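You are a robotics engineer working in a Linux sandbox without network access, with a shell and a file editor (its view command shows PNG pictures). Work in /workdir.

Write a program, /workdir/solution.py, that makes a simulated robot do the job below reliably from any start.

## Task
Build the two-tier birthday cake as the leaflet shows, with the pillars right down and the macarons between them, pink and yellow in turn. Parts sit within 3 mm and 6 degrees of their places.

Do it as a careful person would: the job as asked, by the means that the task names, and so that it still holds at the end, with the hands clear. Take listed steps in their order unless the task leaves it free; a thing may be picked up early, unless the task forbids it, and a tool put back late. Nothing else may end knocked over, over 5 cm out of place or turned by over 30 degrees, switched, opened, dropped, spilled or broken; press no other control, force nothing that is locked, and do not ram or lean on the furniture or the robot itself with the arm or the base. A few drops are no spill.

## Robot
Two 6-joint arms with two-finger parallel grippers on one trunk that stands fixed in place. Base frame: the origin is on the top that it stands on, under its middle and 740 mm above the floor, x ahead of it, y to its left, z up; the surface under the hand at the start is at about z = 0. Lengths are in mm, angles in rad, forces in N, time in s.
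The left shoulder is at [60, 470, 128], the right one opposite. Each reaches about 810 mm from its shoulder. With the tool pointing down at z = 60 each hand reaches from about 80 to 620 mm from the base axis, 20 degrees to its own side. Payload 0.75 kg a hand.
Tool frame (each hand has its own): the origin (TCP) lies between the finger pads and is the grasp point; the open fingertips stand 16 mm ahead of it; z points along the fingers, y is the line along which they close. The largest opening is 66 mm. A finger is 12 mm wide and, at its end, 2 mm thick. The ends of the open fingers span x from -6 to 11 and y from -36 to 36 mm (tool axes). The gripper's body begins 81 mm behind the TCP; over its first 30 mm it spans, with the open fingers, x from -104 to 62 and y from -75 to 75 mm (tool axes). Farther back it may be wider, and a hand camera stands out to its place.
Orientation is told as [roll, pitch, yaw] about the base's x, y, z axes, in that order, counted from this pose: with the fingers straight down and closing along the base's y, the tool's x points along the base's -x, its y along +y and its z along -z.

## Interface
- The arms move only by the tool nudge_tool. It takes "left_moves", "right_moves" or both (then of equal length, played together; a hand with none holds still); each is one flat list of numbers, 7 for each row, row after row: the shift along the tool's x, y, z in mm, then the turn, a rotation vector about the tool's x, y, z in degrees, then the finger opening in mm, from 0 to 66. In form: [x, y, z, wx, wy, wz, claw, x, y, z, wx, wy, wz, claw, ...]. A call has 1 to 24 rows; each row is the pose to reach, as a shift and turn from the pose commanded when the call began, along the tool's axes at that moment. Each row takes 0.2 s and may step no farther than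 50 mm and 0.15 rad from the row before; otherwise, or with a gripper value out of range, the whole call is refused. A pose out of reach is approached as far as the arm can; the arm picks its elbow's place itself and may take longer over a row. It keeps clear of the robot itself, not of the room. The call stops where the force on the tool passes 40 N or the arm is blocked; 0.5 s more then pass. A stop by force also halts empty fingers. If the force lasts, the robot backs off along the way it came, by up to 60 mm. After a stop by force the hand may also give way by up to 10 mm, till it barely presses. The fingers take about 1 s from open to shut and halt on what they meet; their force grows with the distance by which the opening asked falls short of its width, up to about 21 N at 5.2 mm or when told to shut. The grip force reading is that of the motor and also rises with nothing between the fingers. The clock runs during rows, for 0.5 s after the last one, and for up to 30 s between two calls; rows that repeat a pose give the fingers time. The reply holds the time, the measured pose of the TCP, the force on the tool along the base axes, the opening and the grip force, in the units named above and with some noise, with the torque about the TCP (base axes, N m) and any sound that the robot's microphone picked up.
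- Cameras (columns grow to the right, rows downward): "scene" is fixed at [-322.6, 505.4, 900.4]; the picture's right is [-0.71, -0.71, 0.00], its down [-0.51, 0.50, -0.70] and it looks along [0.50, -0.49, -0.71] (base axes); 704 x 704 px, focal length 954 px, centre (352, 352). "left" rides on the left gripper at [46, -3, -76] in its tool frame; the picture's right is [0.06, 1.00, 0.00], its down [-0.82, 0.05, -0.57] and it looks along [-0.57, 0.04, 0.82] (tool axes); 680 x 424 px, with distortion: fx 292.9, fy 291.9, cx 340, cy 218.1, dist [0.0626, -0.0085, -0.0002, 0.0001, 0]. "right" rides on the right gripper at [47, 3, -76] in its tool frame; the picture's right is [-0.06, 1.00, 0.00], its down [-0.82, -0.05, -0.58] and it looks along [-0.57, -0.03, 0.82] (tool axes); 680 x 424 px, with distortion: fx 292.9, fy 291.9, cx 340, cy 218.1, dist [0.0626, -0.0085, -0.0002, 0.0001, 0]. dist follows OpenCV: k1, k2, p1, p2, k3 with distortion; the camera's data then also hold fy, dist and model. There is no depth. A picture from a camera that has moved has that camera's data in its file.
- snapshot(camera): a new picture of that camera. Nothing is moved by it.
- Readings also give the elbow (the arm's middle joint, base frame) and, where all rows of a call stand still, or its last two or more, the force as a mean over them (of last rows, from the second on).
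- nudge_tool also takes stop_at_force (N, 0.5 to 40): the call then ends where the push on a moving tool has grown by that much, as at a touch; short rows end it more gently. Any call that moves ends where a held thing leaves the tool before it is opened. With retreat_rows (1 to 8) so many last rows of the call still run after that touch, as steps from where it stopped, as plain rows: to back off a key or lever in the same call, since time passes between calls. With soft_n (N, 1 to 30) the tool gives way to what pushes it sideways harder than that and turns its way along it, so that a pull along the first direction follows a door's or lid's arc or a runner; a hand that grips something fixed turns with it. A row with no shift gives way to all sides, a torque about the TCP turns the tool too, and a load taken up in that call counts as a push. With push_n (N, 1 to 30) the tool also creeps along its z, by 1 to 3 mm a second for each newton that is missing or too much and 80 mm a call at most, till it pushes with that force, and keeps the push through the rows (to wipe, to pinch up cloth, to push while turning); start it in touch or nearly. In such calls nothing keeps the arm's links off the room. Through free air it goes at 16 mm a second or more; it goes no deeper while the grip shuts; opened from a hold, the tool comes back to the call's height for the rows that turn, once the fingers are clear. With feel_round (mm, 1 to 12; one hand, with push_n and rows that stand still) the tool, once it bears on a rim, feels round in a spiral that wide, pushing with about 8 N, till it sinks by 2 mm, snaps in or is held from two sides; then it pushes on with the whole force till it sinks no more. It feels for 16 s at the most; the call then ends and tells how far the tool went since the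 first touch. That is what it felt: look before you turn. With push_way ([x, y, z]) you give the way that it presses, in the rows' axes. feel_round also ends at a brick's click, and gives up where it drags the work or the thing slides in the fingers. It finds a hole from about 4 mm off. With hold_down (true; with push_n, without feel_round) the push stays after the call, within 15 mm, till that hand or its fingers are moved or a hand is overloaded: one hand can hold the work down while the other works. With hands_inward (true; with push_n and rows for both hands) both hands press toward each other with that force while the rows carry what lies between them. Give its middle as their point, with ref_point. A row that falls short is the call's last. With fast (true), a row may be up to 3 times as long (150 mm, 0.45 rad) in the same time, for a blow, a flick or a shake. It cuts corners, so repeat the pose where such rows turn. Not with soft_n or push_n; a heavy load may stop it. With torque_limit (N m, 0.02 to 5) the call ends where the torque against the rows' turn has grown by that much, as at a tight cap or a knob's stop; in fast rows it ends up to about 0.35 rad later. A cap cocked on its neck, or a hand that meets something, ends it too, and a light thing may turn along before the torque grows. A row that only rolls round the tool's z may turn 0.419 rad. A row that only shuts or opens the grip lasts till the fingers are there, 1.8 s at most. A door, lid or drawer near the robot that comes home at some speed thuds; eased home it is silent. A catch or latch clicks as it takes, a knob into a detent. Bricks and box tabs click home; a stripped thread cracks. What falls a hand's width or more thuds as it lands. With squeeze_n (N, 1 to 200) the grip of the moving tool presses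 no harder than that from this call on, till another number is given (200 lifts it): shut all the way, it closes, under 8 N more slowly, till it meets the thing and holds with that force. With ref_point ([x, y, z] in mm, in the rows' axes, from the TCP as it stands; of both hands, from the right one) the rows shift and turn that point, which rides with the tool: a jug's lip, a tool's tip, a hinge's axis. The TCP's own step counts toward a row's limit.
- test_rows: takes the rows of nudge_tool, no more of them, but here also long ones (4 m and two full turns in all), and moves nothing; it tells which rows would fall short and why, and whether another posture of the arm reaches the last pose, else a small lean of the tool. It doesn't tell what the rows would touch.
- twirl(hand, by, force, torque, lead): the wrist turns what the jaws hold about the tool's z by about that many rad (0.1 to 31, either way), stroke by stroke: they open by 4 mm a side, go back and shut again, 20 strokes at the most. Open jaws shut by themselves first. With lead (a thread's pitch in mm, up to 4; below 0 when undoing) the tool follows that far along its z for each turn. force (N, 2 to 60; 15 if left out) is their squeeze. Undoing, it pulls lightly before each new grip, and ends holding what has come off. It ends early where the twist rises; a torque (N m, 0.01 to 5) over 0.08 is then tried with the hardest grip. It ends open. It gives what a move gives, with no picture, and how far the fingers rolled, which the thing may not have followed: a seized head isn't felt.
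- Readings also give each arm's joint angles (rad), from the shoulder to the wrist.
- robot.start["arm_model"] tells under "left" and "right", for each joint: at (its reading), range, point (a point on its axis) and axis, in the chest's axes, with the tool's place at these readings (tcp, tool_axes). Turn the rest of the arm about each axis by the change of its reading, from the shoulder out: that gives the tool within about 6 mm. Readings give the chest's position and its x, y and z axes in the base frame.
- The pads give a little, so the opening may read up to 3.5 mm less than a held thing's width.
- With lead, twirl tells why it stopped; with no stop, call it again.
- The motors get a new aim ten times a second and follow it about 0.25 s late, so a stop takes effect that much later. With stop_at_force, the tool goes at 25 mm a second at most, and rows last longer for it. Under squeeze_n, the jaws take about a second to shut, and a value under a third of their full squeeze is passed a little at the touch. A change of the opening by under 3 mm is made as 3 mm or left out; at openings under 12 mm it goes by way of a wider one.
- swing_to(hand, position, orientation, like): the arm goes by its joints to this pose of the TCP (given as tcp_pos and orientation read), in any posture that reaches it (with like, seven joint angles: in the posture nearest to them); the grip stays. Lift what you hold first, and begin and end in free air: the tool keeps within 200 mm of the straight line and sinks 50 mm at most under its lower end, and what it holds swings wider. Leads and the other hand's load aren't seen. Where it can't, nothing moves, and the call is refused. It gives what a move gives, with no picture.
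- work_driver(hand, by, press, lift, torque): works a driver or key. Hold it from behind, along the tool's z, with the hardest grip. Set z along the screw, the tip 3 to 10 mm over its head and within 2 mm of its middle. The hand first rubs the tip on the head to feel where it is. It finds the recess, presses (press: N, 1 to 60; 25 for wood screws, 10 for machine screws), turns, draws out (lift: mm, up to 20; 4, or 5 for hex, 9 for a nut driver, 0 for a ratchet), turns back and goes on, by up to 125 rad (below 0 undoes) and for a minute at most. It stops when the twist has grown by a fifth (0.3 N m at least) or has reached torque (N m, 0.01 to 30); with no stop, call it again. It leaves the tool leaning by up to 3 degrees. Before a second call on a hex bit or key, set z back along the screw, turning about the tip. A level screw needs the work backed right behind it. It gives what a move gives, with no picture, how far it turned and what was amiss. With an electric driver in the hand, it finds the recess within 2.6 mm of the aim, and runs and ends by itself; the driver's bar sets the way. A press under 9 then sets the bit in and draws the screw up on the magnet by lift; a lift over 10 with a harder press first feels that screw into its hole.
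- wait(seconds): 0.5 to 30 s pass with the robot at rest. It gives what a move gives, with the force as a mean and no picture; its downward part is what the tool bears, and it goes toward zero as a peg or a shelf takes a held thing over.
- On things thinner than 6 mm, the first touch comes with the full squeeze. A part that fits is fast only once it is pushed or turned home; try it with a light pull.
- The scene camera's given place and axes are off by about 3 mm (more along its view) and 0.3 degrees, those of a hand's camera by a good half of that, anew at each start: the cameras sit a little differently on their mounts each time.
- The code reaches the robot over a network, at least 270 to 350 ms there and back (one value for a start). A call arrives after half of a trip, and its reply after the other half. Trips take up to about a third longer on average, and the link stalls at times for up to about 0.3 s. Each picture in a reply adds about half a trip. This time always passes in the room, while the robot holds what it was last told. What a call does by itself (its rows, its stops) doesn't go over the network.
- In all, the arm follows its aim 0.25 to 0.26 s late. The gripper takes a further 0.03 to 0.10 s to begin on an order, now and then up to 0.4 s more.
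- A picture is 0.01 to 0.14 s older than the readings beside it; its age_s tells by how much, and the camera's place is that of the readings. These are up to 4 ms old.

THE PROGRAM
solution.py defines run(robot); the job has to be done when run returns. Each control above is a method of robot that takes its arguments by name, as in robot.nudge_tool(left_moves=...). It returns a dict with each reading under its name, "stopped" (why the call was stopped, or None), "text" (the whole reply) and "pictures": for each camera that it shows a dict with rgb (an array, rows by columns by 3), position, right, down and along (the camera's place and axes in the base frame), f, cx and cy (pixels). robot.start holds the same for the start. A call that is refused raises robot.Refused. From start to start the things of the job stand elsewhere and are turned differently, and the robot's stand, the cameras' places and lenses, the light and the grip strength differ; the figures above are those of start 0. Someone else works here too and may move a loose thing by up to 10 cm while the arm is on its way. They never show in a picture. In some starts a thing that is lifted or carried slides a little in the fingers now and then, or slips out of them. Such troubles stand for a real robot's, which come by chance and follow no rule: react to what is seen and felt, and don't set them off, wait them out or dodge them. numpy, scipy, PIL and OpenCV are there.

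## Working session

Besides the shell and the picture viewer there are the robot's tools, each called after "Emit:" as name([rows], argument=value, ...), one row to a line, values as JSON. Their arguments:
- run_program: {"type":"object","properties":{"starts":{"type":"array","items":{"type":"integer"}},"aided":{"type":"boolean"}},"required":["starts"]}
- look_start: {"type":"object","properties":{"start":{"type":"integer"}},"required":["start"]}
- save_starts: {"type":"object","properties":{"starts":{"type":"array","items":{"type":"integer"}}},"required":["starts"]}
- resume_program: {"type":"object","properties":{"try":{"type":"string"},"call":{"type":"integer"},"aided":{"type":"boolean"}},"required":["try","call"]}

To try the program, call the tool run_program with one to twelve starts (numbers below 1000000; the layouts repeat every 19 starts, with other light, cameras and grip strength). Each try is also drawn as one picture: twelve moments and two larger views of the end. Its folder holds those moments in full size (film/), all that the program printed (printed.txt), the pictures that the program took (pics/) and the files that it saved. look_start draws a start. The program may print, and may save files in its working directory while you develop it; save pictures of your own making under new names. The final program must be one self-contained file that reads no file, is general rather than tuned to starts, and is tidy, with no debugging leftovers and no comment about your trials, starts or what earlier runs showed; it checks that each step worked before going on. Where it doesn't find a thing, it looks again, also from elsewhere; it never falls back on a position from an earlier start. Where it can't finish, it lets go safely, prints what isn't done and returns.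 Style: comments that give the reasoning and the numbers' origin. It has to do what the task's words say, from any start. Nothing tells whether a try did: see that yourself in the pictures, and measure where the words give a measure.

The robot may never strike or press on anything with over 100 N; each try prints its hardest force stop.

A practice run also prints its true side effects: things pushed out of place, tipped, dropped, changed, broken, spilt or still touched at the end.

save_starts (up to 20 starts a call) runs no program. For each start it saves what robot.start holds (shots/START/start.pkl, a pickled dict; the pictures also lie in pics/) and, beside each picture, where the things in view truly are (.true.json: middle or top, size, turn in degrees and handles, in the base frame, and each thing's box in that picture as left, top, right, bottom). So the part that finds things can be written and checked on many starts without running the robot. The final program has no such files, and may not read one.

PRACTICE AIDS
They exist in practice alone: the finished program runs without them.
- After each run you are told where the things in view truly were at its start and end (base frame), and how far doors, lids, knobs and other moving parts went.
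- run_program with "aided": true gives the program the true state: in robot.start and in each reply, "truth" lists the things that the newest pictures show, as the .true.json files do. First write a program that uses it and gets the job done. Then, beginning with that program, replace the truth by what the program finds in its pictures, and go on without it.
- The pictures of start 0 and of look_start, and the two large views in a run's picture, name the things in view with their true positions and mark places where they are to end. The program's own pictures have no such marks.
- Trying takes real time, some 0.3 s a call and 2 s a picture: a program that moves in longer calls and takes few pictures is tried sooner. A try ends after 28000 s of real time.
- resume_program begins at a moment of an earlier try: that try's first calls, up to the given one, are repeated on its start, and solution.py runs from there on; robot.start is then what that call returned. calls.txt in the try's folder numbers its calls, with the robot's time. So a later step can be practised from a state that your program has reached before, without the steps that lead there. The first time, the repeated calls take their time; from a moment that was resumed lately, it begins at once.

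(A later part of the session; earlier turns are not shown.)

View /workdir/v/m0.png

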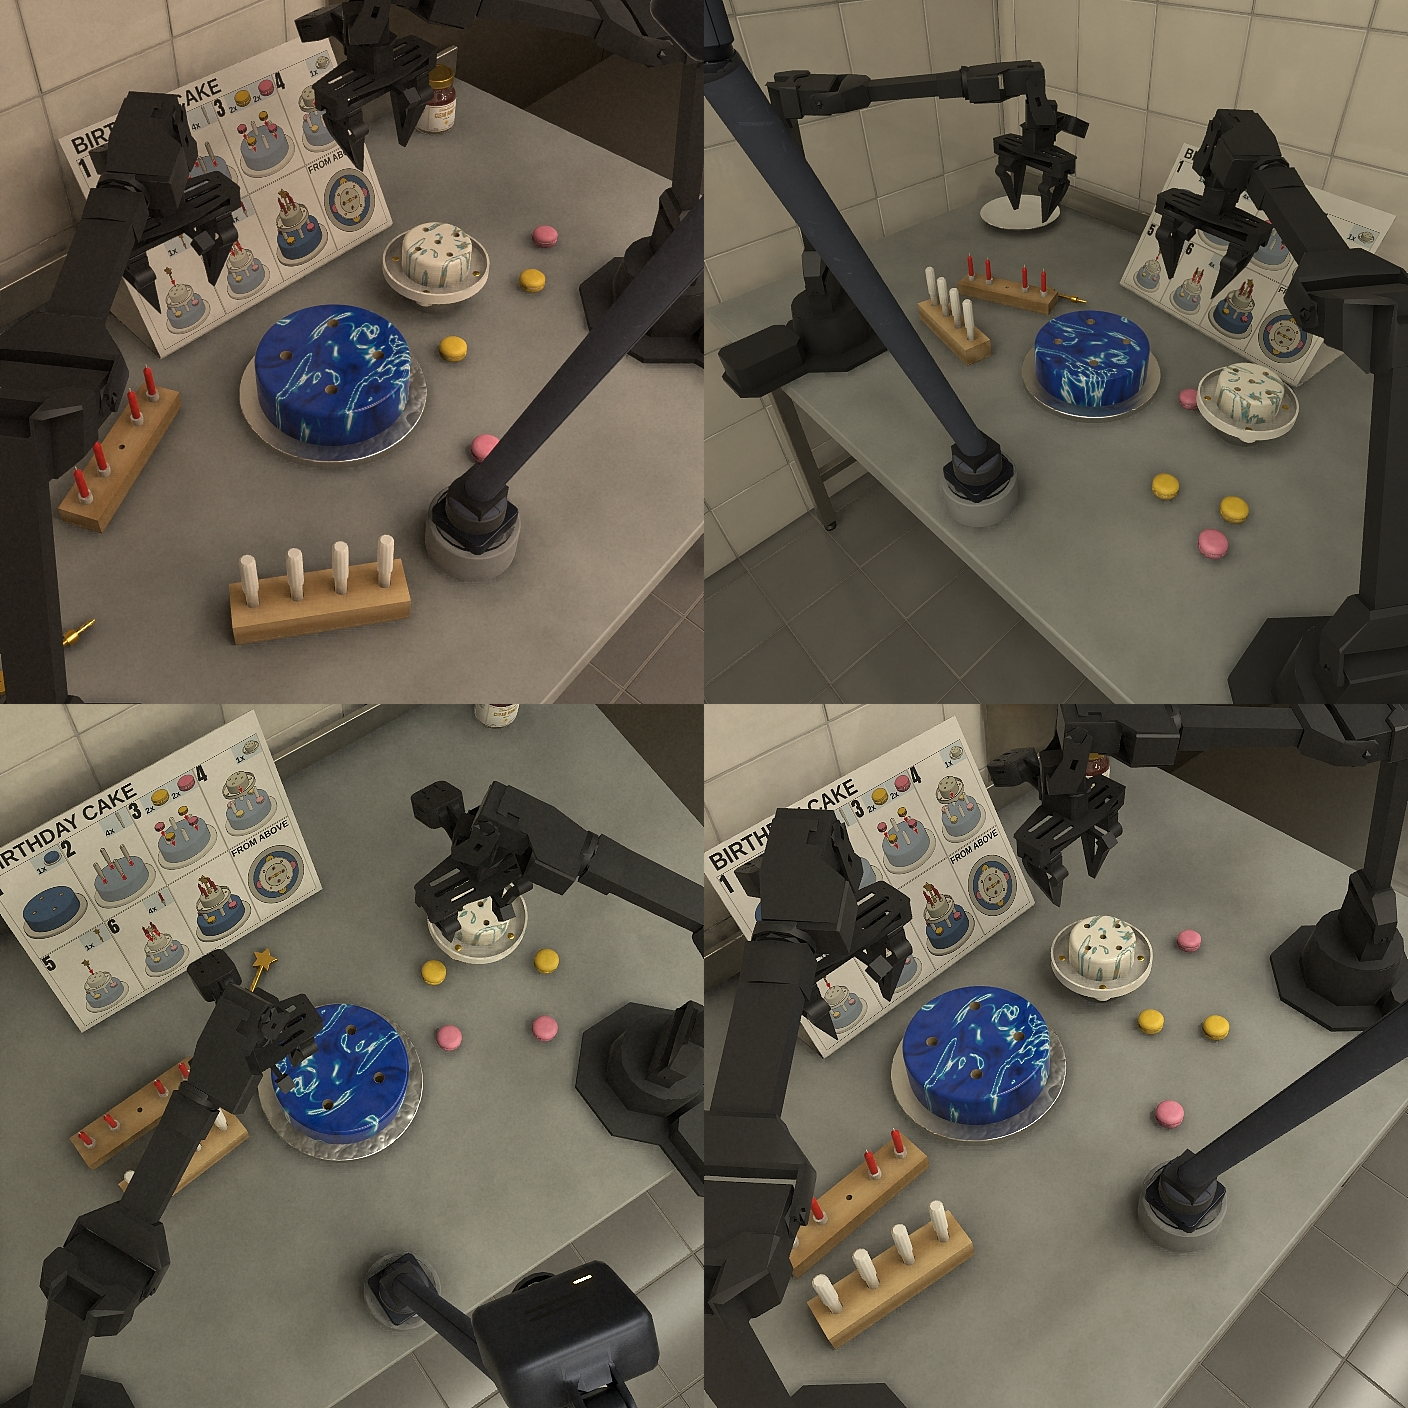

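View /workdir/v/m1.png

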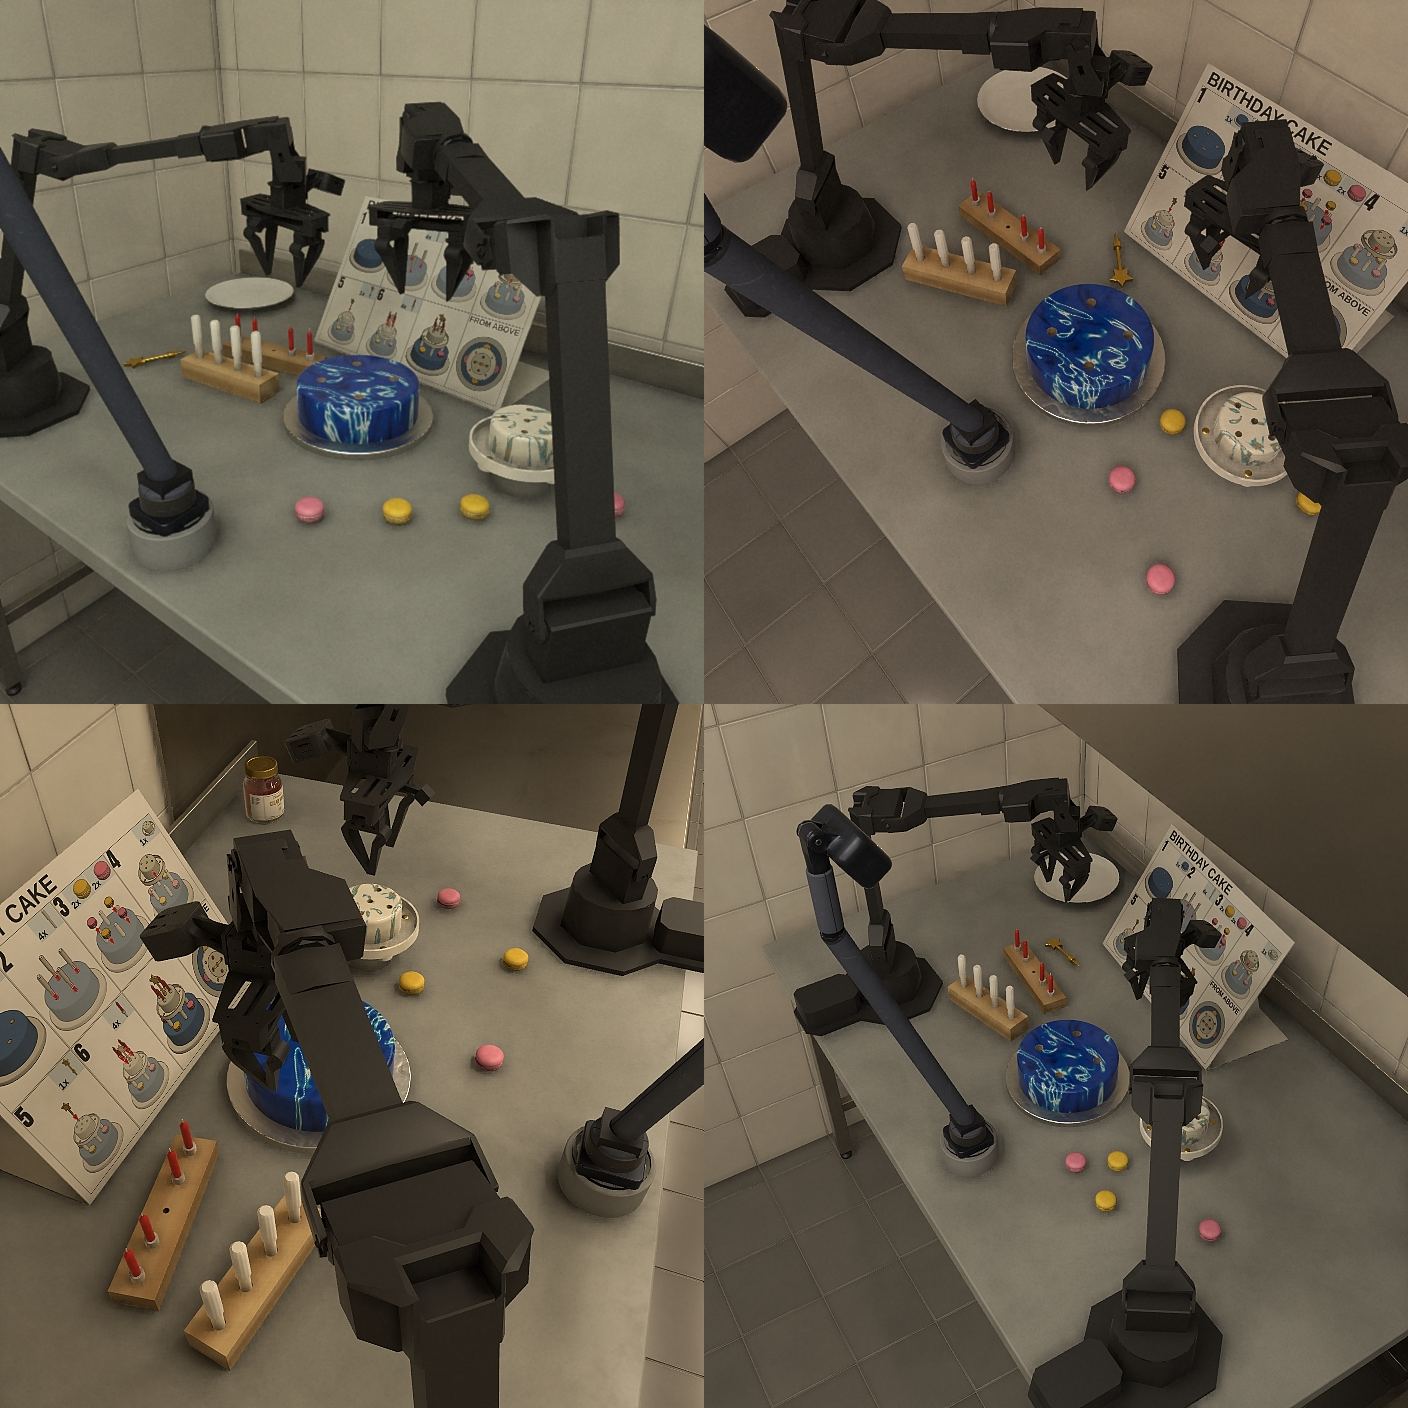

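View /workdir/v/m2.png

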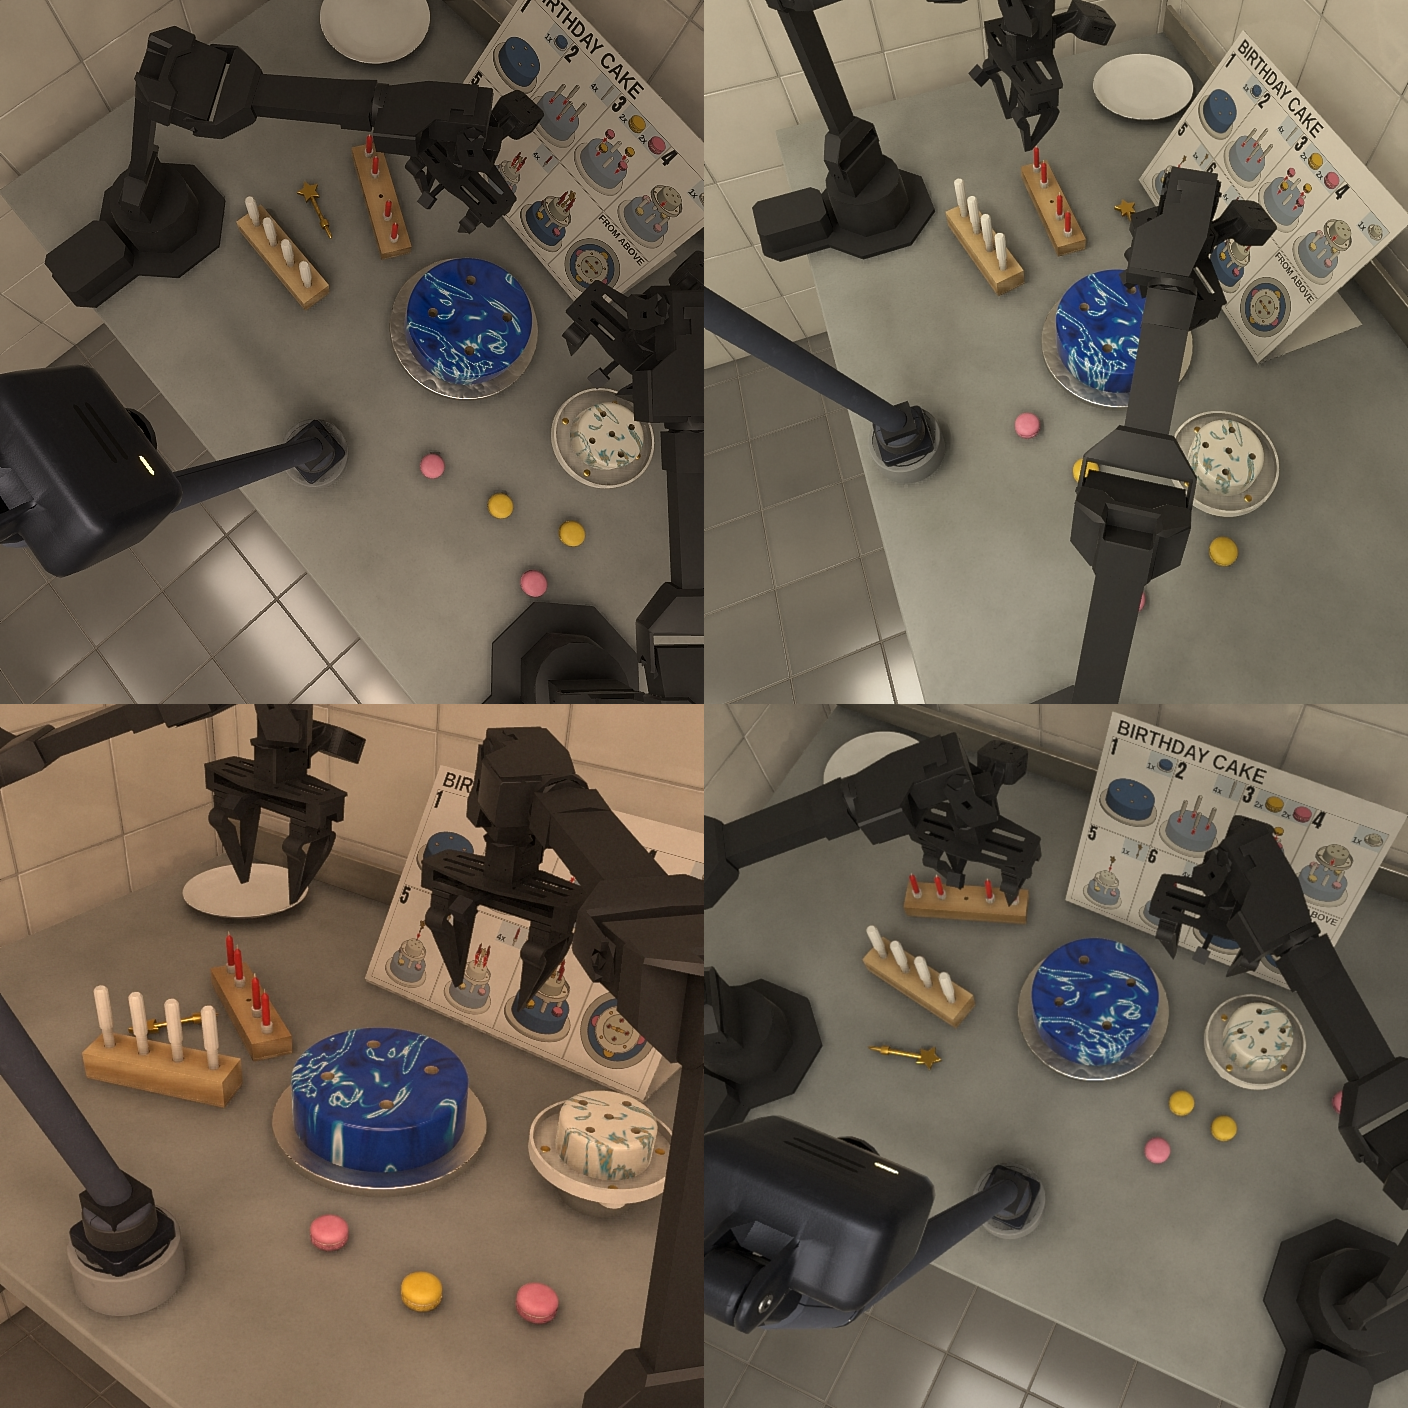

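View /workdir/v/m3.png

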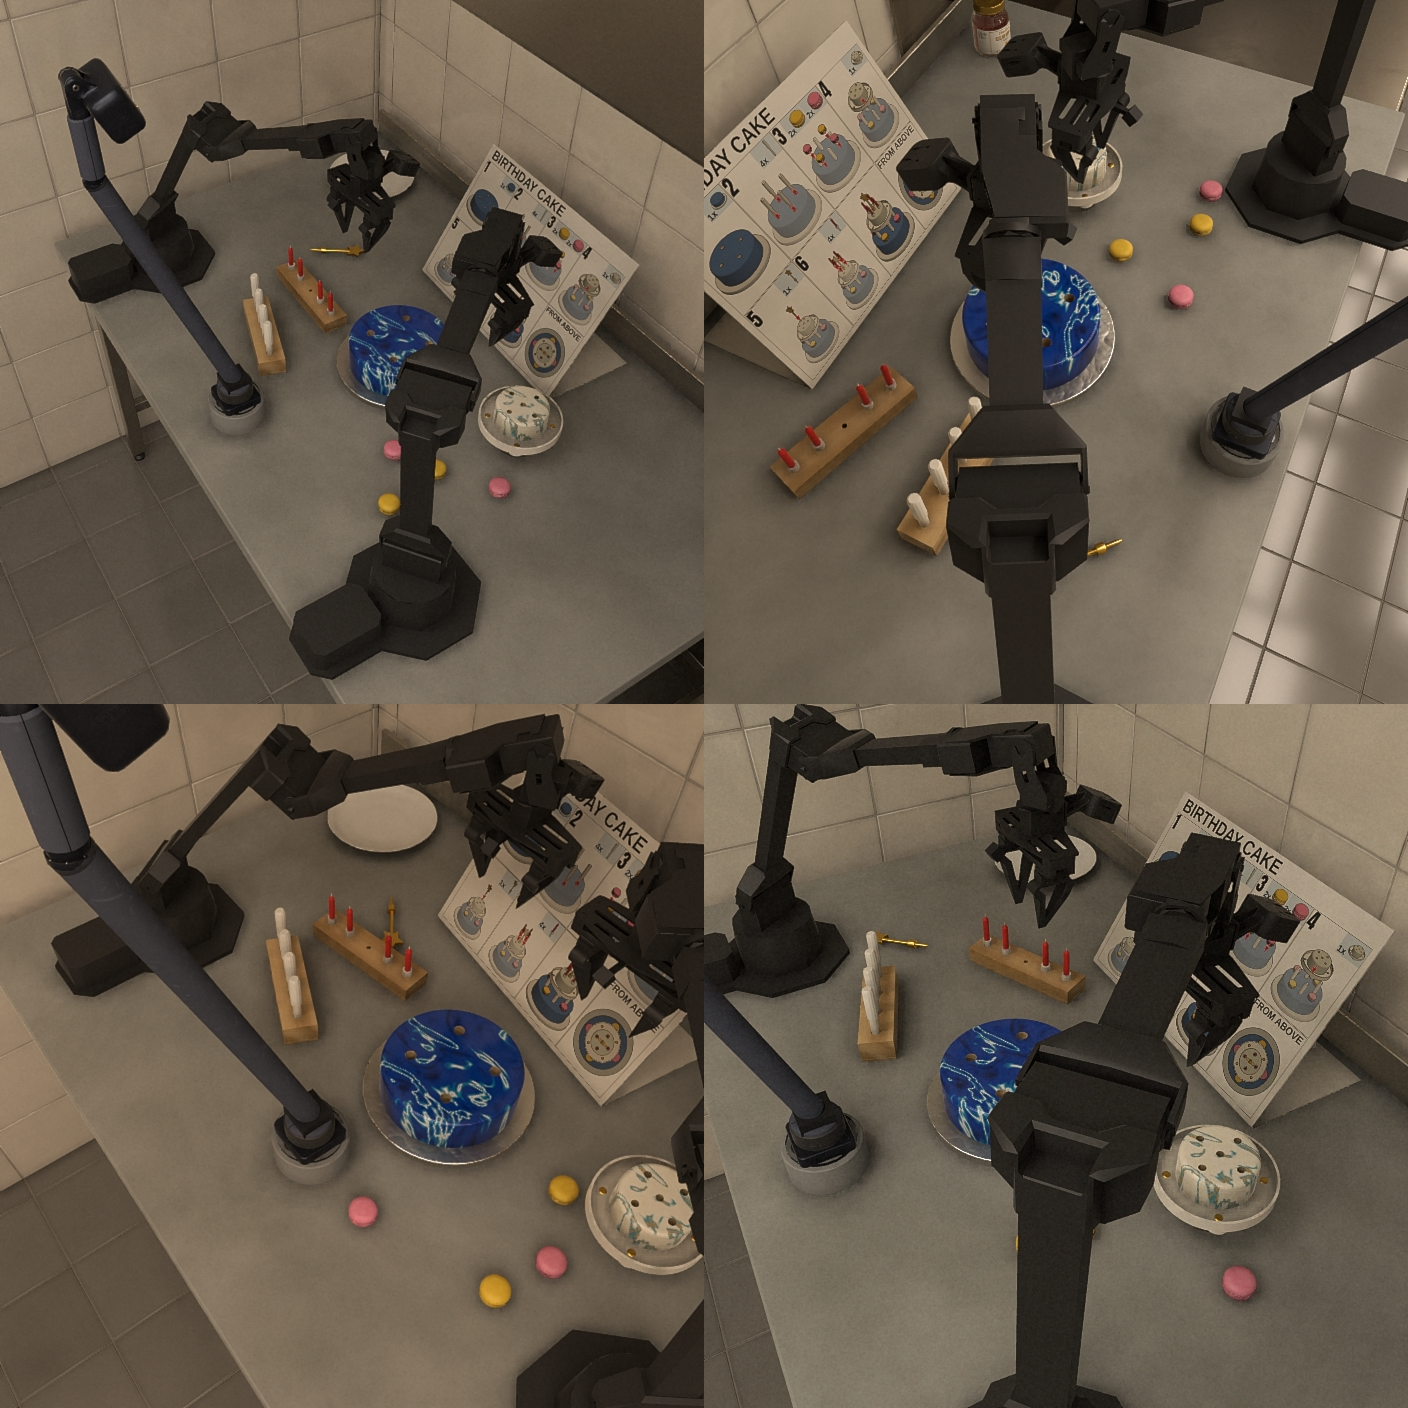

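View /workdir/v/m4.png

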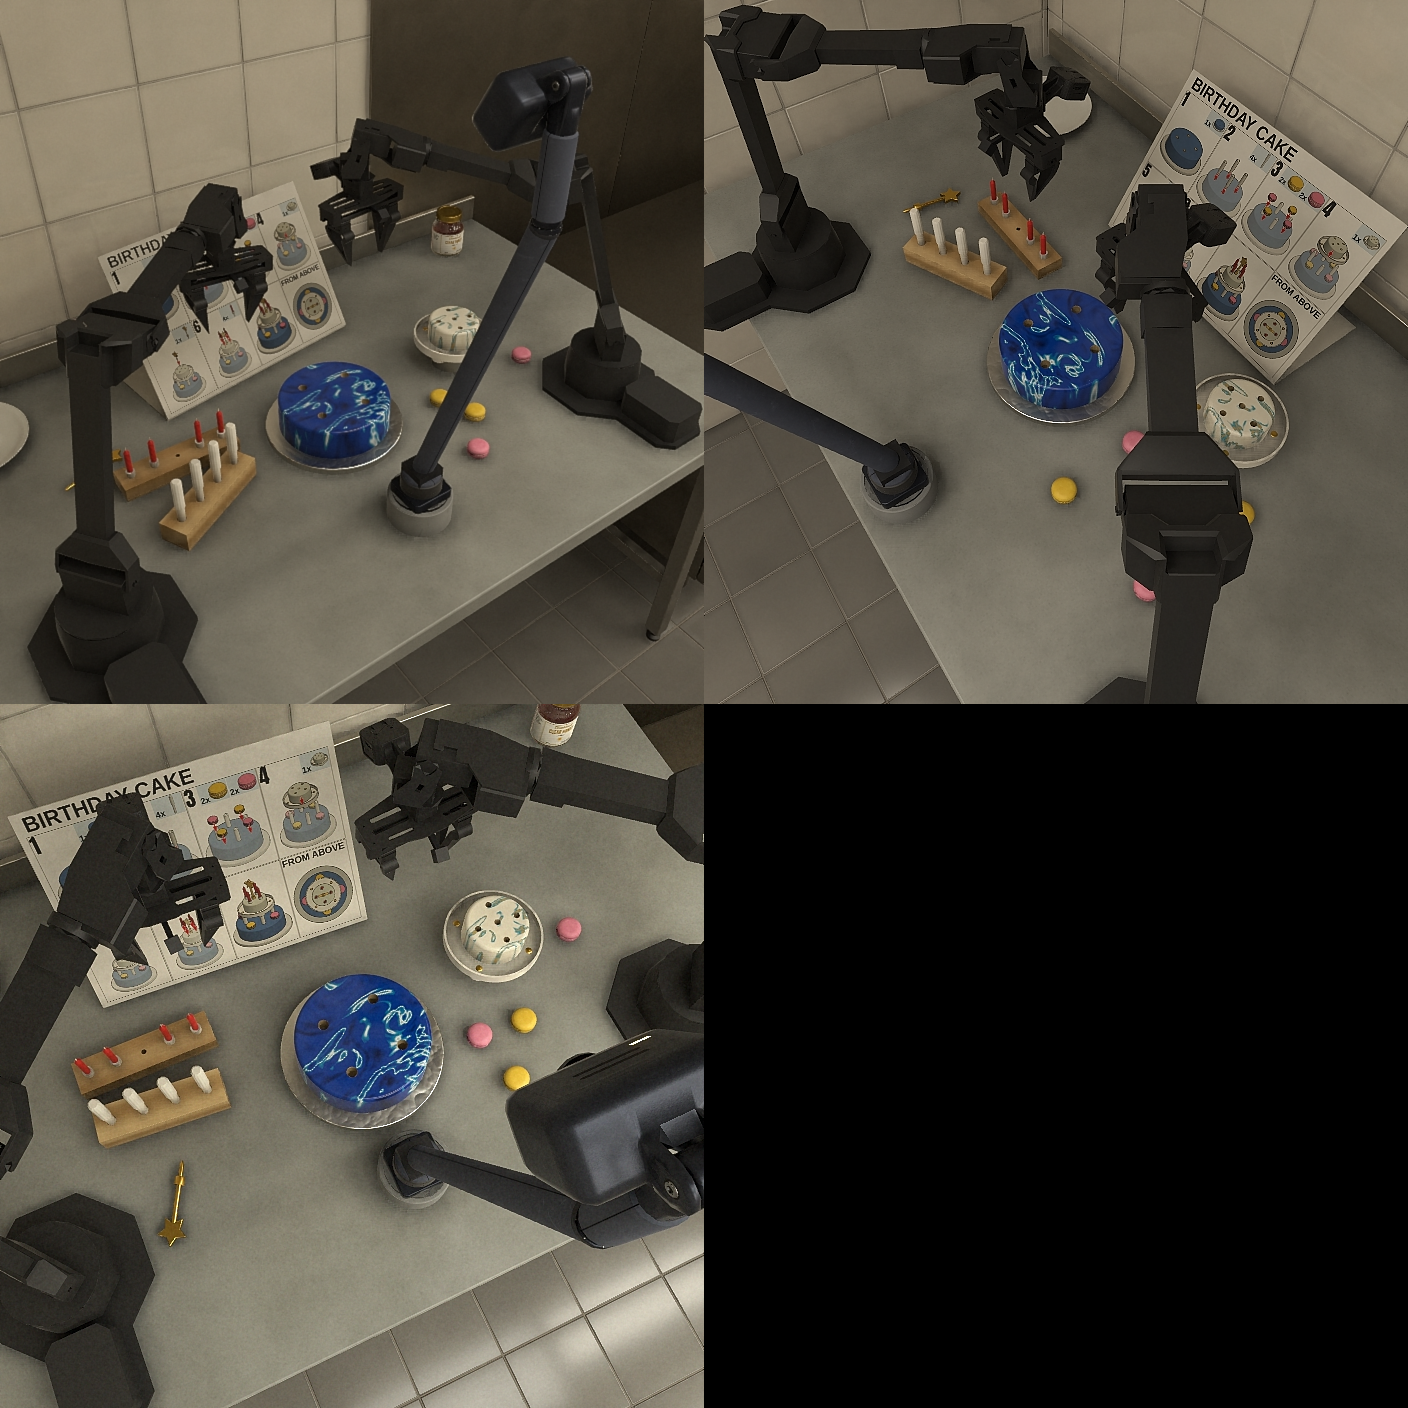

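```bash
cd /workdir && cat > tab.py <<'E'
import json,glob
for i in range(19):
    T={}
    for f in glob.glob(f'shots/{i}/pics/*.true.json'):
        for t in json.load(open(f))['things']:
            T[(t['name'],tuple(t['centre']))]=t
    def g(n): return [t for (k,_),t in T.items() if k==n]
    def s(t): return f"({t['centre'][0]:.0f},{t['centre'][1]:.0f},{t['yaw']:.0f})"
    import numpy as np
    P=g('white cake pillar');C=g('red candle')
    print(i,'big',*map(s,g('large blue cake')),'sm',*map(s,g('small white cake')),'star',*map(s,g('gold star topper')),'pil',np.mean([p['centre'][:2] for p in P],0).round(),P[0]['yaw'],'can',np.mean([p['centre'][:2] for p in C],0).round(),C[0]['yaw'],'leaf',*map(s,g('cake leaflet')), 'mac',*[f"({t['centre'][0]:.0f},{t['centre'][1]:.0f})" for t in g('pink macaron')+g('yellow macaron')])
    o=set(k for k,_ in T)-{'large blue cake','small white cake','gold star topper','white cake pillar','red candle','cake leaflet','pink macaron','yellow macaron','pillar block','candle block','steel riser ring'}
    if o: print('    ',[(n,g(n)[0]['centre'],g(n)[0]['size']) for n in o])
E
python3 tab.py; grep -h -o '"[a-z_]*":' shots/*/pics/*.true.json | sort | uniq -c
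```

```text
0 big (265,-46,-90) sm (299,-274,-106) star (211,407,178) pil [ 57. 174.] -125.0 can [362. 203.] -64.0 leaf mac (67,-107) (261,-478) (204,-205) (214,-386)
1 big (299,59,-92) sm (356,-193,-102) star (440,256,-166) pil [209. 314.] -100.0 can [366. 336.] -69.0 leaf mac (351,-106) (144,-273) (178,-178) (207,-266)
2 big (292,-92,86) sm (380,-386,-110) star (491,-70,39) pil [310. 151.] -84.0 can [404. 169.] -86.0 leaf mac (260,-258) (197,-382) (357,-297) (281,-448)
3 big (328,19,-87) sm (315,-212,-92) star (433,282,-87) pil [180. 290.] -99.0 can [291. 264.] -90.0 leaf mac (94,-97) (268,-364) (136,-255) (210,-200)
4 big (368,6,-96) sm (370,-272,-71) star (304,435,-116) pil [324. 254.] -85.0 can [434. 253.] -82.0 leaf mac (137,-96) (381,-388) (203,-185) (270,-257)
5 big (223,12,-90) sm (277,-246,-93) star (393,118,-39) pil [168. 262.] -60.0 can [290. 286.] -85.0 leaf (544,-50,-89) mac (119,-168) (61,-297) (236,-153) (289,-360)
6 big (364,-35,-86) sm (384,-292,-96) star pil [318. 250.] -101.0 can [444. 218.] -82.0 leaf mac (164,-135) (303,-451) (301,-239) (172,-341)
7 big (243,63,-94) sm (329,-174,-70) star (429,378,-177) pil [200. 300.] -74.0 can [330. 337.] -95.0 leaf mac (146,-119) (260,-353) (210,-155) (146,-215)
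8 big (310,0,-90) sm (329,-261,-113) star (268,311,163) pil [167. 278.] -92.0 can [357. 252.] -117.0 leaf mac (122,-129) (119,-348) (159,-238) (210,-335)
9 big (350,57,-88) sm (387,-197,-127) star (475,270,174) pil [215. 304.] -80.0 can [356. 351.] -92.0 leaf mac (169,-30) (208,-304) (221,-125) (346,-294)
10 big (319,-40,-180) sm (373,-278,-98) star (312,287,-124) pil [224. 207.] -70.0 can [390. 228.] -119.0 leaf mac (149,-114) (199,-311) (145,-225) (381,-389)
11 big (323,7,-95) sm (349,-235,-66) star (140,244,14) pil [253. 275.] -101.0 can [417. 272.] -71.0 leaf mac (152,-164) (331,-394) (222,-241) (234,-171)
12 big (316,-49,-91) sm (390,-312,-89) star (388,296,58) pil [128. 140.] -108.0 can [264. 196.] -90.0 leaf mac (190,-224) (296,-384) (226,-297) (120,-315)
13 big (318,-31,-88) sm (381,-314,-97) star (127,231,136) pil [306. 212.] -90.0 can [471. 211.] -107.0 leaf mac (150,-185) (181,-407) (265,-228) (171,-331)
14 big (203,-37,-95) sm (253,-330,-114) star (342,265,-38) pil [128. 238.] -115.0 can [268. 229.] -81.0 leaf (479,13,-98) mac (-1,-113) (139,-298) (219,-240) (62,-284)
15 big (254,-12,-85) sm (384,-281,-78) star (241,415,-135) pil [150. 236.] -111.0 can [398. 234.] -64.0 leaf (605,0,-91) mac (279,-179) (345,-386)
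16 big (239,-4,-99) sm (267,-289,-109) star (367,378,21) pil [196. 256.] -63.0 can [300. 260.] -90.0 leaf mac (47,-162) (192,-400) (119,-219) (183,-193)
17 big (311,50,-105) sm (437,-202,-103) star (315,476,84) pil [268. 309.] -64.0 can [400. 310.] -90.0 leaf mac (314,-134) (199,-305) (186,-135) (367,-302)
18 big (189,-10,-85) sm (257,-250,-93) star (94,310,-118) pil [223. 281.] -95.0 can [310. 276.] -90.0 leaf (494,95,-93) mac (140,-175) (238,-381) (59,-191) (134,-245)
    536 "box":
    912 "centre":
    912 "foot_top_z":
    912 "name":
    912 "size":
     57 "things":
    912 "tilt":
     57 "time_s":
    912 "yaw":
```

```bash
cd /workdir && python3 -c "
import pickle,numpy as np,cv2
from PIL import Image
s=pickle.load(open('shots/2/start.pkl','rb'))
im=s['pictures']['scene']['rgb']
print(s['pictures'].keys())
src=np.float32([[-30,150],[253,5],[322,186],[82,328]])
dst=np.float32([[0,0],[1400,0],[1400,1000],[0,1000]])
M=cv2.getPerspectiveTransform(src,dst)
Image.fromarray(cv2.warpPerspective(im,M,(1400,1000),flags=cv2.INTER_CUBIC)).save('v/leaf.png')
"
```

```text
dict_keys(['scene', 'right', 'left'])
```

View /workdir/v/leaf.png

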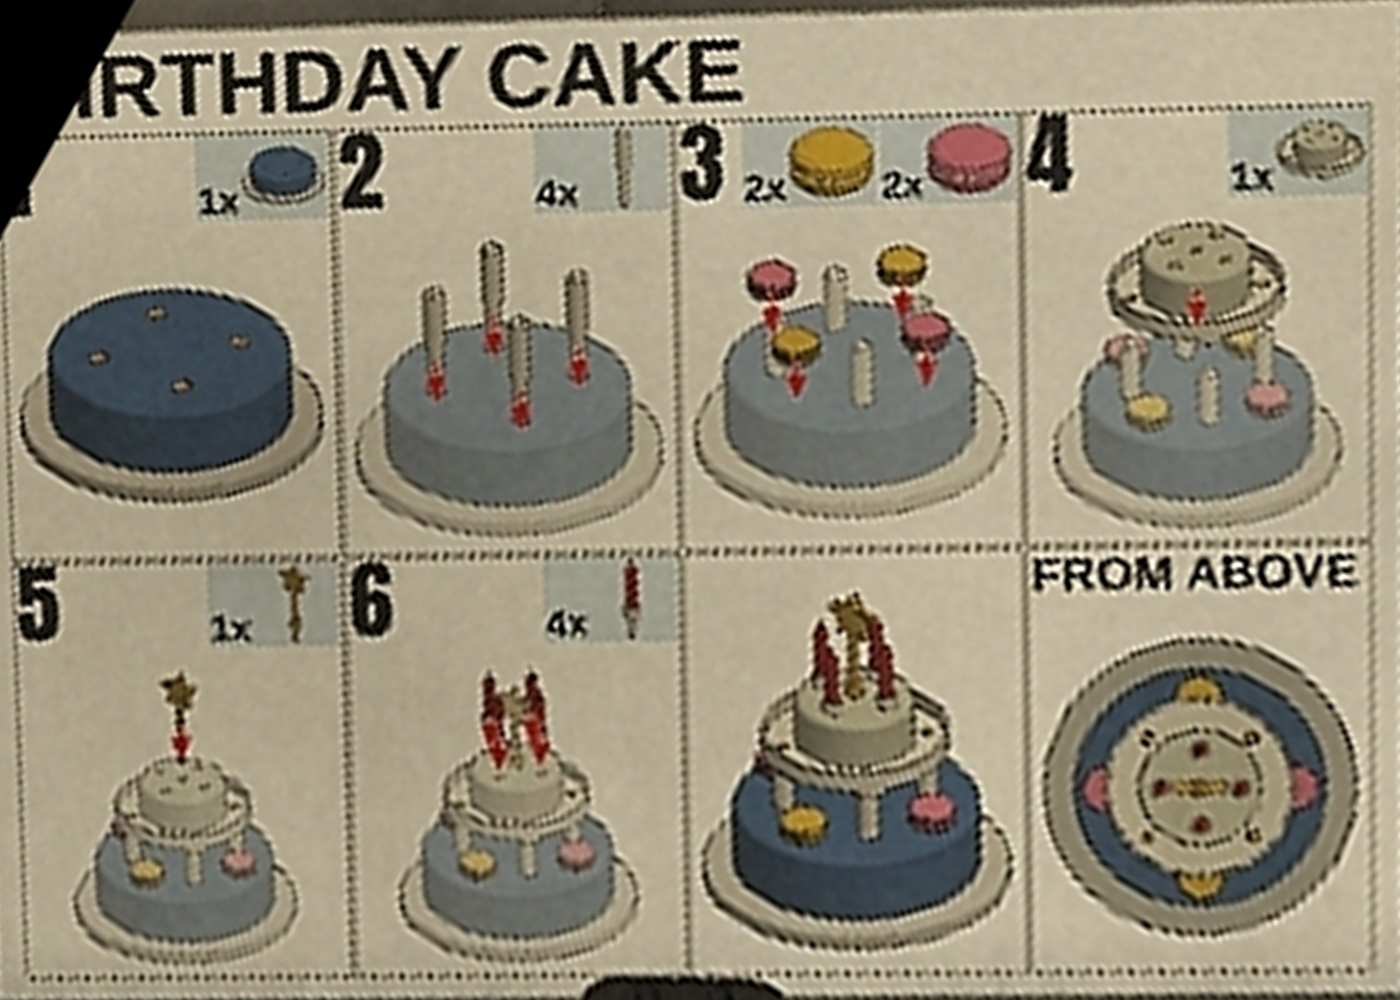

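Emit:
look_start(start=18)

```text
time_s: 0.0
left_tcp_pos: [305.6, 179.6, 275.9]
left_orientation: [0.017, 0.014, -0.003]
left_contact_force: [0.3, 0.1, -0.4]
left_ft_torque: [0.01, -0.02, -0.02]
left_opening: 66.0
left_gripper_force: 0.0
left_joint angles: [0.869, 0.101, 0.0, 1.283, 0.0, 1.778, 0.864]
left_elbow: [117.8, 401.2, 419.9]
right_tcp_pos: [320.2, -147.1, 236.0]
right_orientation: [-0.016, 0.016, 0.007]
right_contact_force: [0.2, 0.5, -0.3]
right_ft_torque: [-0.02, 0.03, 0.0]
right_opening: 66.0
right_gripper_force: 0.0
right_joint angles: [0.892, 0.208, 0.0, 1.274, 0.002, 1.681, 0.883]
right_elbow: [136.0, -375.9, 409.1]
chest position: [-0.0, -0.2, 128.0]
chest axes: [[1.0, -0.0002, 0.0], [0.0002, 1.0, 0.0], [0.0, 0.0, 1.0]]
pictures: runs/002_start18/pics/000_scene.png, runs/002_start18/pics/000_right.png, runs/002_start18/pics/000_left.png
```

View /workdir/runs/002_start18/pics/000_scene.png

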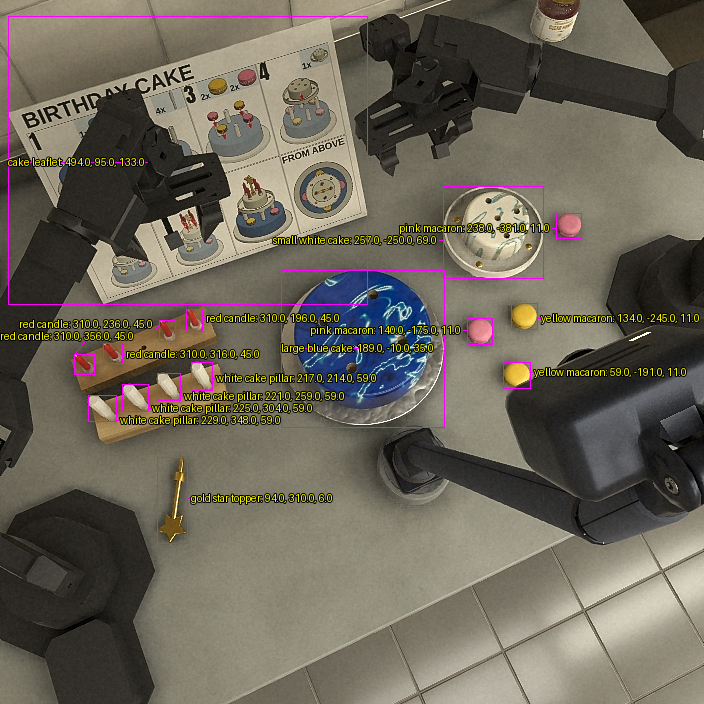

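```bash
mkdir -p /workdir/dev && cd /workdir && cat > dev/xlib.py <<'E'
import numpy as np, pickle, time, os
from scipy.spatial.transform import Rotation as Rot
R0=np.diag([-1.,1,-1])
def Rof(o): return Rot.from_euler('xyz',o).as_matrix()@R0
def oof(R): return Rot.from_matrix(R@R0).as_euler('xyz')
def Rz(a): return Rot.from_euler('z',a,degrees=True).as_matrix()
def Ry(a): return Rot.from_euler('y',a,degrees=True).as_matrix()
def Rx(a): return Rot.from_euler('x',a,degrees=True).as_matrix()
CAM={'left':np.array([46,-3,-76.]),'right':np.array([47,3,-76.])}
class X:
    def __init__(s,robot):
        s.r=robot; s.last=robot.start; s.cmd={}; s.op={h:robot.start[h+'_opening'] for h in('left','right')}; s.log=[]
    def swing(s,h,p,R,like=None):
        kw={} if like is None else {'like':list(like)}
        s.last=s.r.swing_to(hand=h,position=[float(x) for x in p],orientation=[float(x) for x in oof(R)],**kw)
        s.cmd[h]=(np.array(p,float),R); s.pr(h,'swing')
    def pr(s,h,tag):
        l=s.last;p,R=s.cmd[h]
        print(tag,h,'t',l['time_s'],'cmd',p.round(1),oof(R).round(3),'dp',(np.array(l[h+'_tcp_pos'])-p).round(1),'dr',np.degrees(Rot.from_matrix(Rof(l[h+'_orientation'])@R.T).as_rotvec()).round(2),'F',l[h+'_contact_force'],'op',l[h+'_opening'],l[h+'_gripper_force'],l['stopped'],list(l.get('pictures',{}).keys()))
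    def rows(s,h,p,R,op,step,hold):
        p0,Ra=s.cmd[h]; d=Ra.T@(np.array(p,float)-p0); w=Rot.from_matrix(Ra.T@R).as_rotvec()
        n=max(1,int(np.ceil(max(np.linalg.norm(d)/step,np.linalg.norm(w)/0.14))))
        return [[*(d*min(k,n)/n),*np.degrees(w*min(k,n)/n),op] for k in range(1,n+1+hold)]
    def go(s,h,p,R=None,op=None,step=35,hold=0,**kw):
        if R is None: R=s.cmd[h][1]
        if op is not None: s.op[h]=op
        rows=s.rows(h,p,R,s.op[h],step,hold)
        if len(rows)>24:
            p0,Ra=s.cmd[h]
            s.go(h,(p0+p)/2,Ra@Rot.from_rotvec(Rot.from_matrix(Ra.T@R).as_rotvec()/2).as_matrix(),None,step,0,**kw)
            return s.go(h,p,R,None,step,hold,**kw)
        s.last=s.r.nudge_tool(**{h+'_moves':[float(x) for r in rows for x in r]},**kw)
        s.cmd[h]=(np.array(p,float),R); s.pr(h,'go'); return s.last
    def snap(s,c,tag=''):
        t=time.time(); o=s.r.snapshot(camera=c); o=dict(o); o['tag']=tag; o['cam']=c; o['cmd']=dict(s.cmd); s.log.append(o); return o
    def save(s): pickle.dump(s.log,open('log.pkl','wb'))
E
cat > dev/e1.py <<'E'
def run(robot):
    x=X(robot)
    print([m for m in dir(robot) if not m.startswith('_')], os.getcwd(), os.listdir('.'))
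    print(robot.start.keys())
    x.swing('left',[250,330,260],Rof([0,0,0]))
    x.swing('right',[320,-150,240],Rof([0,0,0]))
    print(x.last['text'])
    t=time.time()
    x.go('right',[330,-60,200]); print(time.time()-t, x.last['text'], x.last.keys())
    t=time.time()
    o=x.snap('right'); print(time.time()-t, o.keys(), o['text'])
    R=Ry(-20)@R0
    x.go('right',[360,-65,130],R); x.snap('right')
    x.go('right',[375,-65,110],R); x.snap('right')
    x.go('right',[375,-65,130],R0); x.snap('right')
    x.go('right',[390,-65,110],R0); x.snap('right')
    x.go('right',[350,-65,200],R0); x.snap('right')
    x.go('right',[200,-10,180],R0); x.snap('right')
    x.go('right',[180,-10,140],Ry(15)@R0); x.snap('right')
    x.go('right',[250,-250,200],R0); x.snap('right')
    x.go('right',[250,-250,150],Ry(15)@R0); x.snap('right')
    x.go('right',[180,-280,140],R0); x.snap('right')
    x.go('right',[140,-280,70],Ry(-30)@R0); x.snap('right')
    x.go('right',[140,-280,200],R0); x.snap('right')
    print(robot.test_rows(left_moves=[0,0,100,0,0,0,66, 0,0,150,0,80,0,66]))
    x.go('left',[170,290,170],R0); x.snap('left')
    x.go('left',[150,290,110],Ry(-25)@R0); x.snap('left')
    x.go('left',[150,290,180],R0); x.snap('left')
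    x.go('left',[280,290,170],R0); x.snap('left')
    x.go('left',[130,290,170],R0); 
    x.go('left',[100,310,90],Ry(15)@R0); x.snap('left')
    x.go('left',[100,310,60],Rz(60)@Ry(15)@R0); x.snap('left')
    x.go('left',[100,310,160],R0,op=0,hold=3); x.snap('left')
    x.snap('scene')
    x.save()
E
cat dev/xlib.py dev/e1.py > solution.py
```

```text
(no output)
```

Emit:
run_program(starts=[18], aided=true)

```text
start 18: the program ran to its end; ended at 50 s after 45 calls; force stops 0; side effects: none; picture: runs/003_start18/film.png
truly, at the start (base frame, mm): large blue cake middle [189.0, -10.0, 35.0], turned -85.0 degrees; white cake pillar middle [229.0, 348.0, 59.0], turned -95.0 degrees; white cake pillar middle [225.0, 304.0, 59.0], turned -95.0 degrees; white cake pillar middle [221.0, 259.0, 59.0], turned -95.0 degrees; white cake pillar middle [217.0, 214.0, 59.0], turned -95.0 degrees; pink macaron middle [140.0, -175.0, 11.0], turned -99.0 degrees; yellow macaron middle [59.0, -191.0, 11.0], turned -79.0 degrees; pink macaron middle [238.0, -381.0, 11.0], turned -60.0 degrees; yellow macaron middle [134.0, -245.0, 11.0], turned -97.0 degrees; small white cake middle [257.0, -250.0, 69.0], turned -93.0 degrees; red candle middle [310.0, 356.0, 45.0], turned -90.0 degrees; red candle middle [310.0, 316.0, 45.0], turned -90.0 degrees; red candle middle [310.0, 236.0, 45.0], turned -90.0 degrees; red candle middle [310.0, 196.0, 45.0], turned -90.0 degrees; gold star topper middle [94.0, 310.0, 6.0], turned -118.0 degrees; cake leaflet middle [494.0, 95.0, 133.0], turned -93.0 degrees
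truly, at the end (base frame, mm): large blue cake middle [189.0, -10.0, 35.0], turned -85.0 degrees; white cake pillar middle [225.0, 304.0, 59.0], turned -95.0 degrees; white cake pillar middle [221.0, 259.0, 59.0], turned -95.0 degrees; white cake pillar middle [217.0, 214.0, 59.0], turned -95.0 degrees; pink macaron middle [140.0, -175.0, 11.0], turned -99.0 degrees; yellow macaron middle [59.0, -191.0, 11.0], turned -79.0 degrees; pink macaron middle [238.0, -381.0, 11.0], turned -60.0 degrees; yellow macaron middle [134.0, -245.0, 11.0], turned -97.0 degrees; small white cake middle [257.0, -250.0, 69.0], turned -93.0 degrees; red candle middle [310.0, 316.0, 45.0], turned -90.0 degrees; red candle middle [310.0, 236.0, 45.0], turned -90.0 degrees; red candle middle [310.0, 196.0, 45.0], turned -90.0 degrees; gold star topper middle [94.0, 310.0, 6.0], turned -118.0 degrees; pillar block middle [223.0, 281.0, 18.0], turned -95.0 degrees; candle block middle [310.0, 276.0, 13.0], turned -90.0 degrees; cake leaflet middle [494.0, 95.0, 133.0], turned -93.0 degrees
, 'foot_top_z': [0.0, 21.0]}, {'name': 'yellow macaron', 'centre': [59.0, -191.0, 11.0], 'size': [36.0, 36.0, 21.0], 'yaw': -79.0, 'tilt': 0, 'foot_top_z': [0.0, 21.0]}, {'name': 'pink macaron', 'centre': [238.0, -381.0, 11.0], 'size': [36.0, 36.0, 21.0], 'yaw': -60.0, 'tilt': 0, 'foot_top_z': [0.0, 21.0]}, {'name': 'yellow macaron', 'centre': [134.0, -245.0, 11.0], 'size': [36.0, 36.0, 21.0], 'yaw': -97.0, 'tilt': 0, 'foot_top_z': [0.0, 21.0]}, {'name': 'small white cake', 'centre': [257.0, -250.0, 69.0], 'size': [144.0, 144.0, 54.0], 'yaw': -93.0, 'tilt': 0, 'foot_top_z': [42.0, 96.0]}, {'name': 'red candle', 'centre': [310.0, 356.0, 45.0], 'size': [14.0, 14.0, 81.0], 'yaw': -90.0, 'tilt': 0, 'foot_top_z':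 [4.0, 85.0]}, {'name': 'red candle', 'centre': [310.0, 316.0, 45.0], 'size': [14.0, 14.0, 81.0], 'yaw': -90.0, 'tilt': 0, 'foot_top_z': [4.0, 85.0]}, {'name': 'red candle', 'centre': [310.0, 236.0, 45.0], 'size': [14.0, 14.0, 81.0], 'yaw': -90.0, 'tilt': 0, 'foot_top_z': [4.0, 85.0]}, {'name': 'red candle', 'centre': [310.0, 196.0, 45.0], 'size': [14.0, 14.0, 81.0], 'yaw': -90.0, 'tilt': 0, 'foot_top_z': [4.0, 85.0]}, {'name': 'gold star topper', 'centre': [94.0, 310.0, 6.0], 'size': [40.0, 14.0, 116.0], 'yaw': -118.0, 'tilt': 92, 'foot_top_z': [-3.0, 16.0]}, {'name': 'pillar block', 'centre': [223.0, 281.0, 18.0], 'size': [180.0, 50.0, 36.0], 'yaw': -95.0, 'tilt': 0, 'foot_top_z': [0.0, 36.0]}], 'pictures': {}}
go left t 32.0 cmd [170. 290. 170.] [0. 0. 0.] dp [2.5 1.4 0.4] dr [ 0.92  0.51 -0.23] F [1.7, -0.4, 0.9] op 66.0 0.0 None []
go left t 34.2 cmd [150. 290. 110.] [ 0.    -0.436  0.   ] dp [-0.5  1.1  0.6] dr [0.16 0.59 0.13] F [0.1, -0.1, 1.8] op 66.0 0.1 None []
go left t 36.4 cmd [150. 290. 180.] [0. 0. 0.] dp [-2.5  3.8 -4.8] dr [ 0.92  0.23 -0.23] F [-1.2, 0.8, -1.2] op 66.0 0.1 None []
go left t 38.7 cmd [280. 290. 170.] [0. 0. 0.] dp [-6.3  2.8 -5.4] dr [ 0.75  1.2  -0.12] F [-1.7, 0.7, -0.8] op 66.0 0.2 None []
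go left t 41.1 cmd [130. 290. 170.] [0. 0. 0.] dp [ 1.9 -1.8 -1.3] dr [ 0.4   0.29 -0.23] F [0.8, -0.7, 1.9] op 66.0 0.1 None []
go left t 42.5 cmd [100. 310.  90.] [0.    0.262 0.   ] dp [-1.2  2.   4.4] dr [ 0.22 -0.27 -0.  ] F [-0.6, -2.0, 1.6] op 66.0 0.1 None []
go left t 45.5 cmd [100. 310.  60.] [-0.     0.262  1.047] dp [1.1 0.9 0.4] dr [ 0.35  0.37 -2.44] F [1.2, -1.0, 0.5] op 66.0 0.0 None []
go left t 49.2 cmd [100. 310. 160.] [0. 0. 0.] dp [ 1.   4.  -4.8] dr [ 1.09  0.5  -1.32] F [-0.3, 0.0, -1.3] op 0.0 22.9 None []
```

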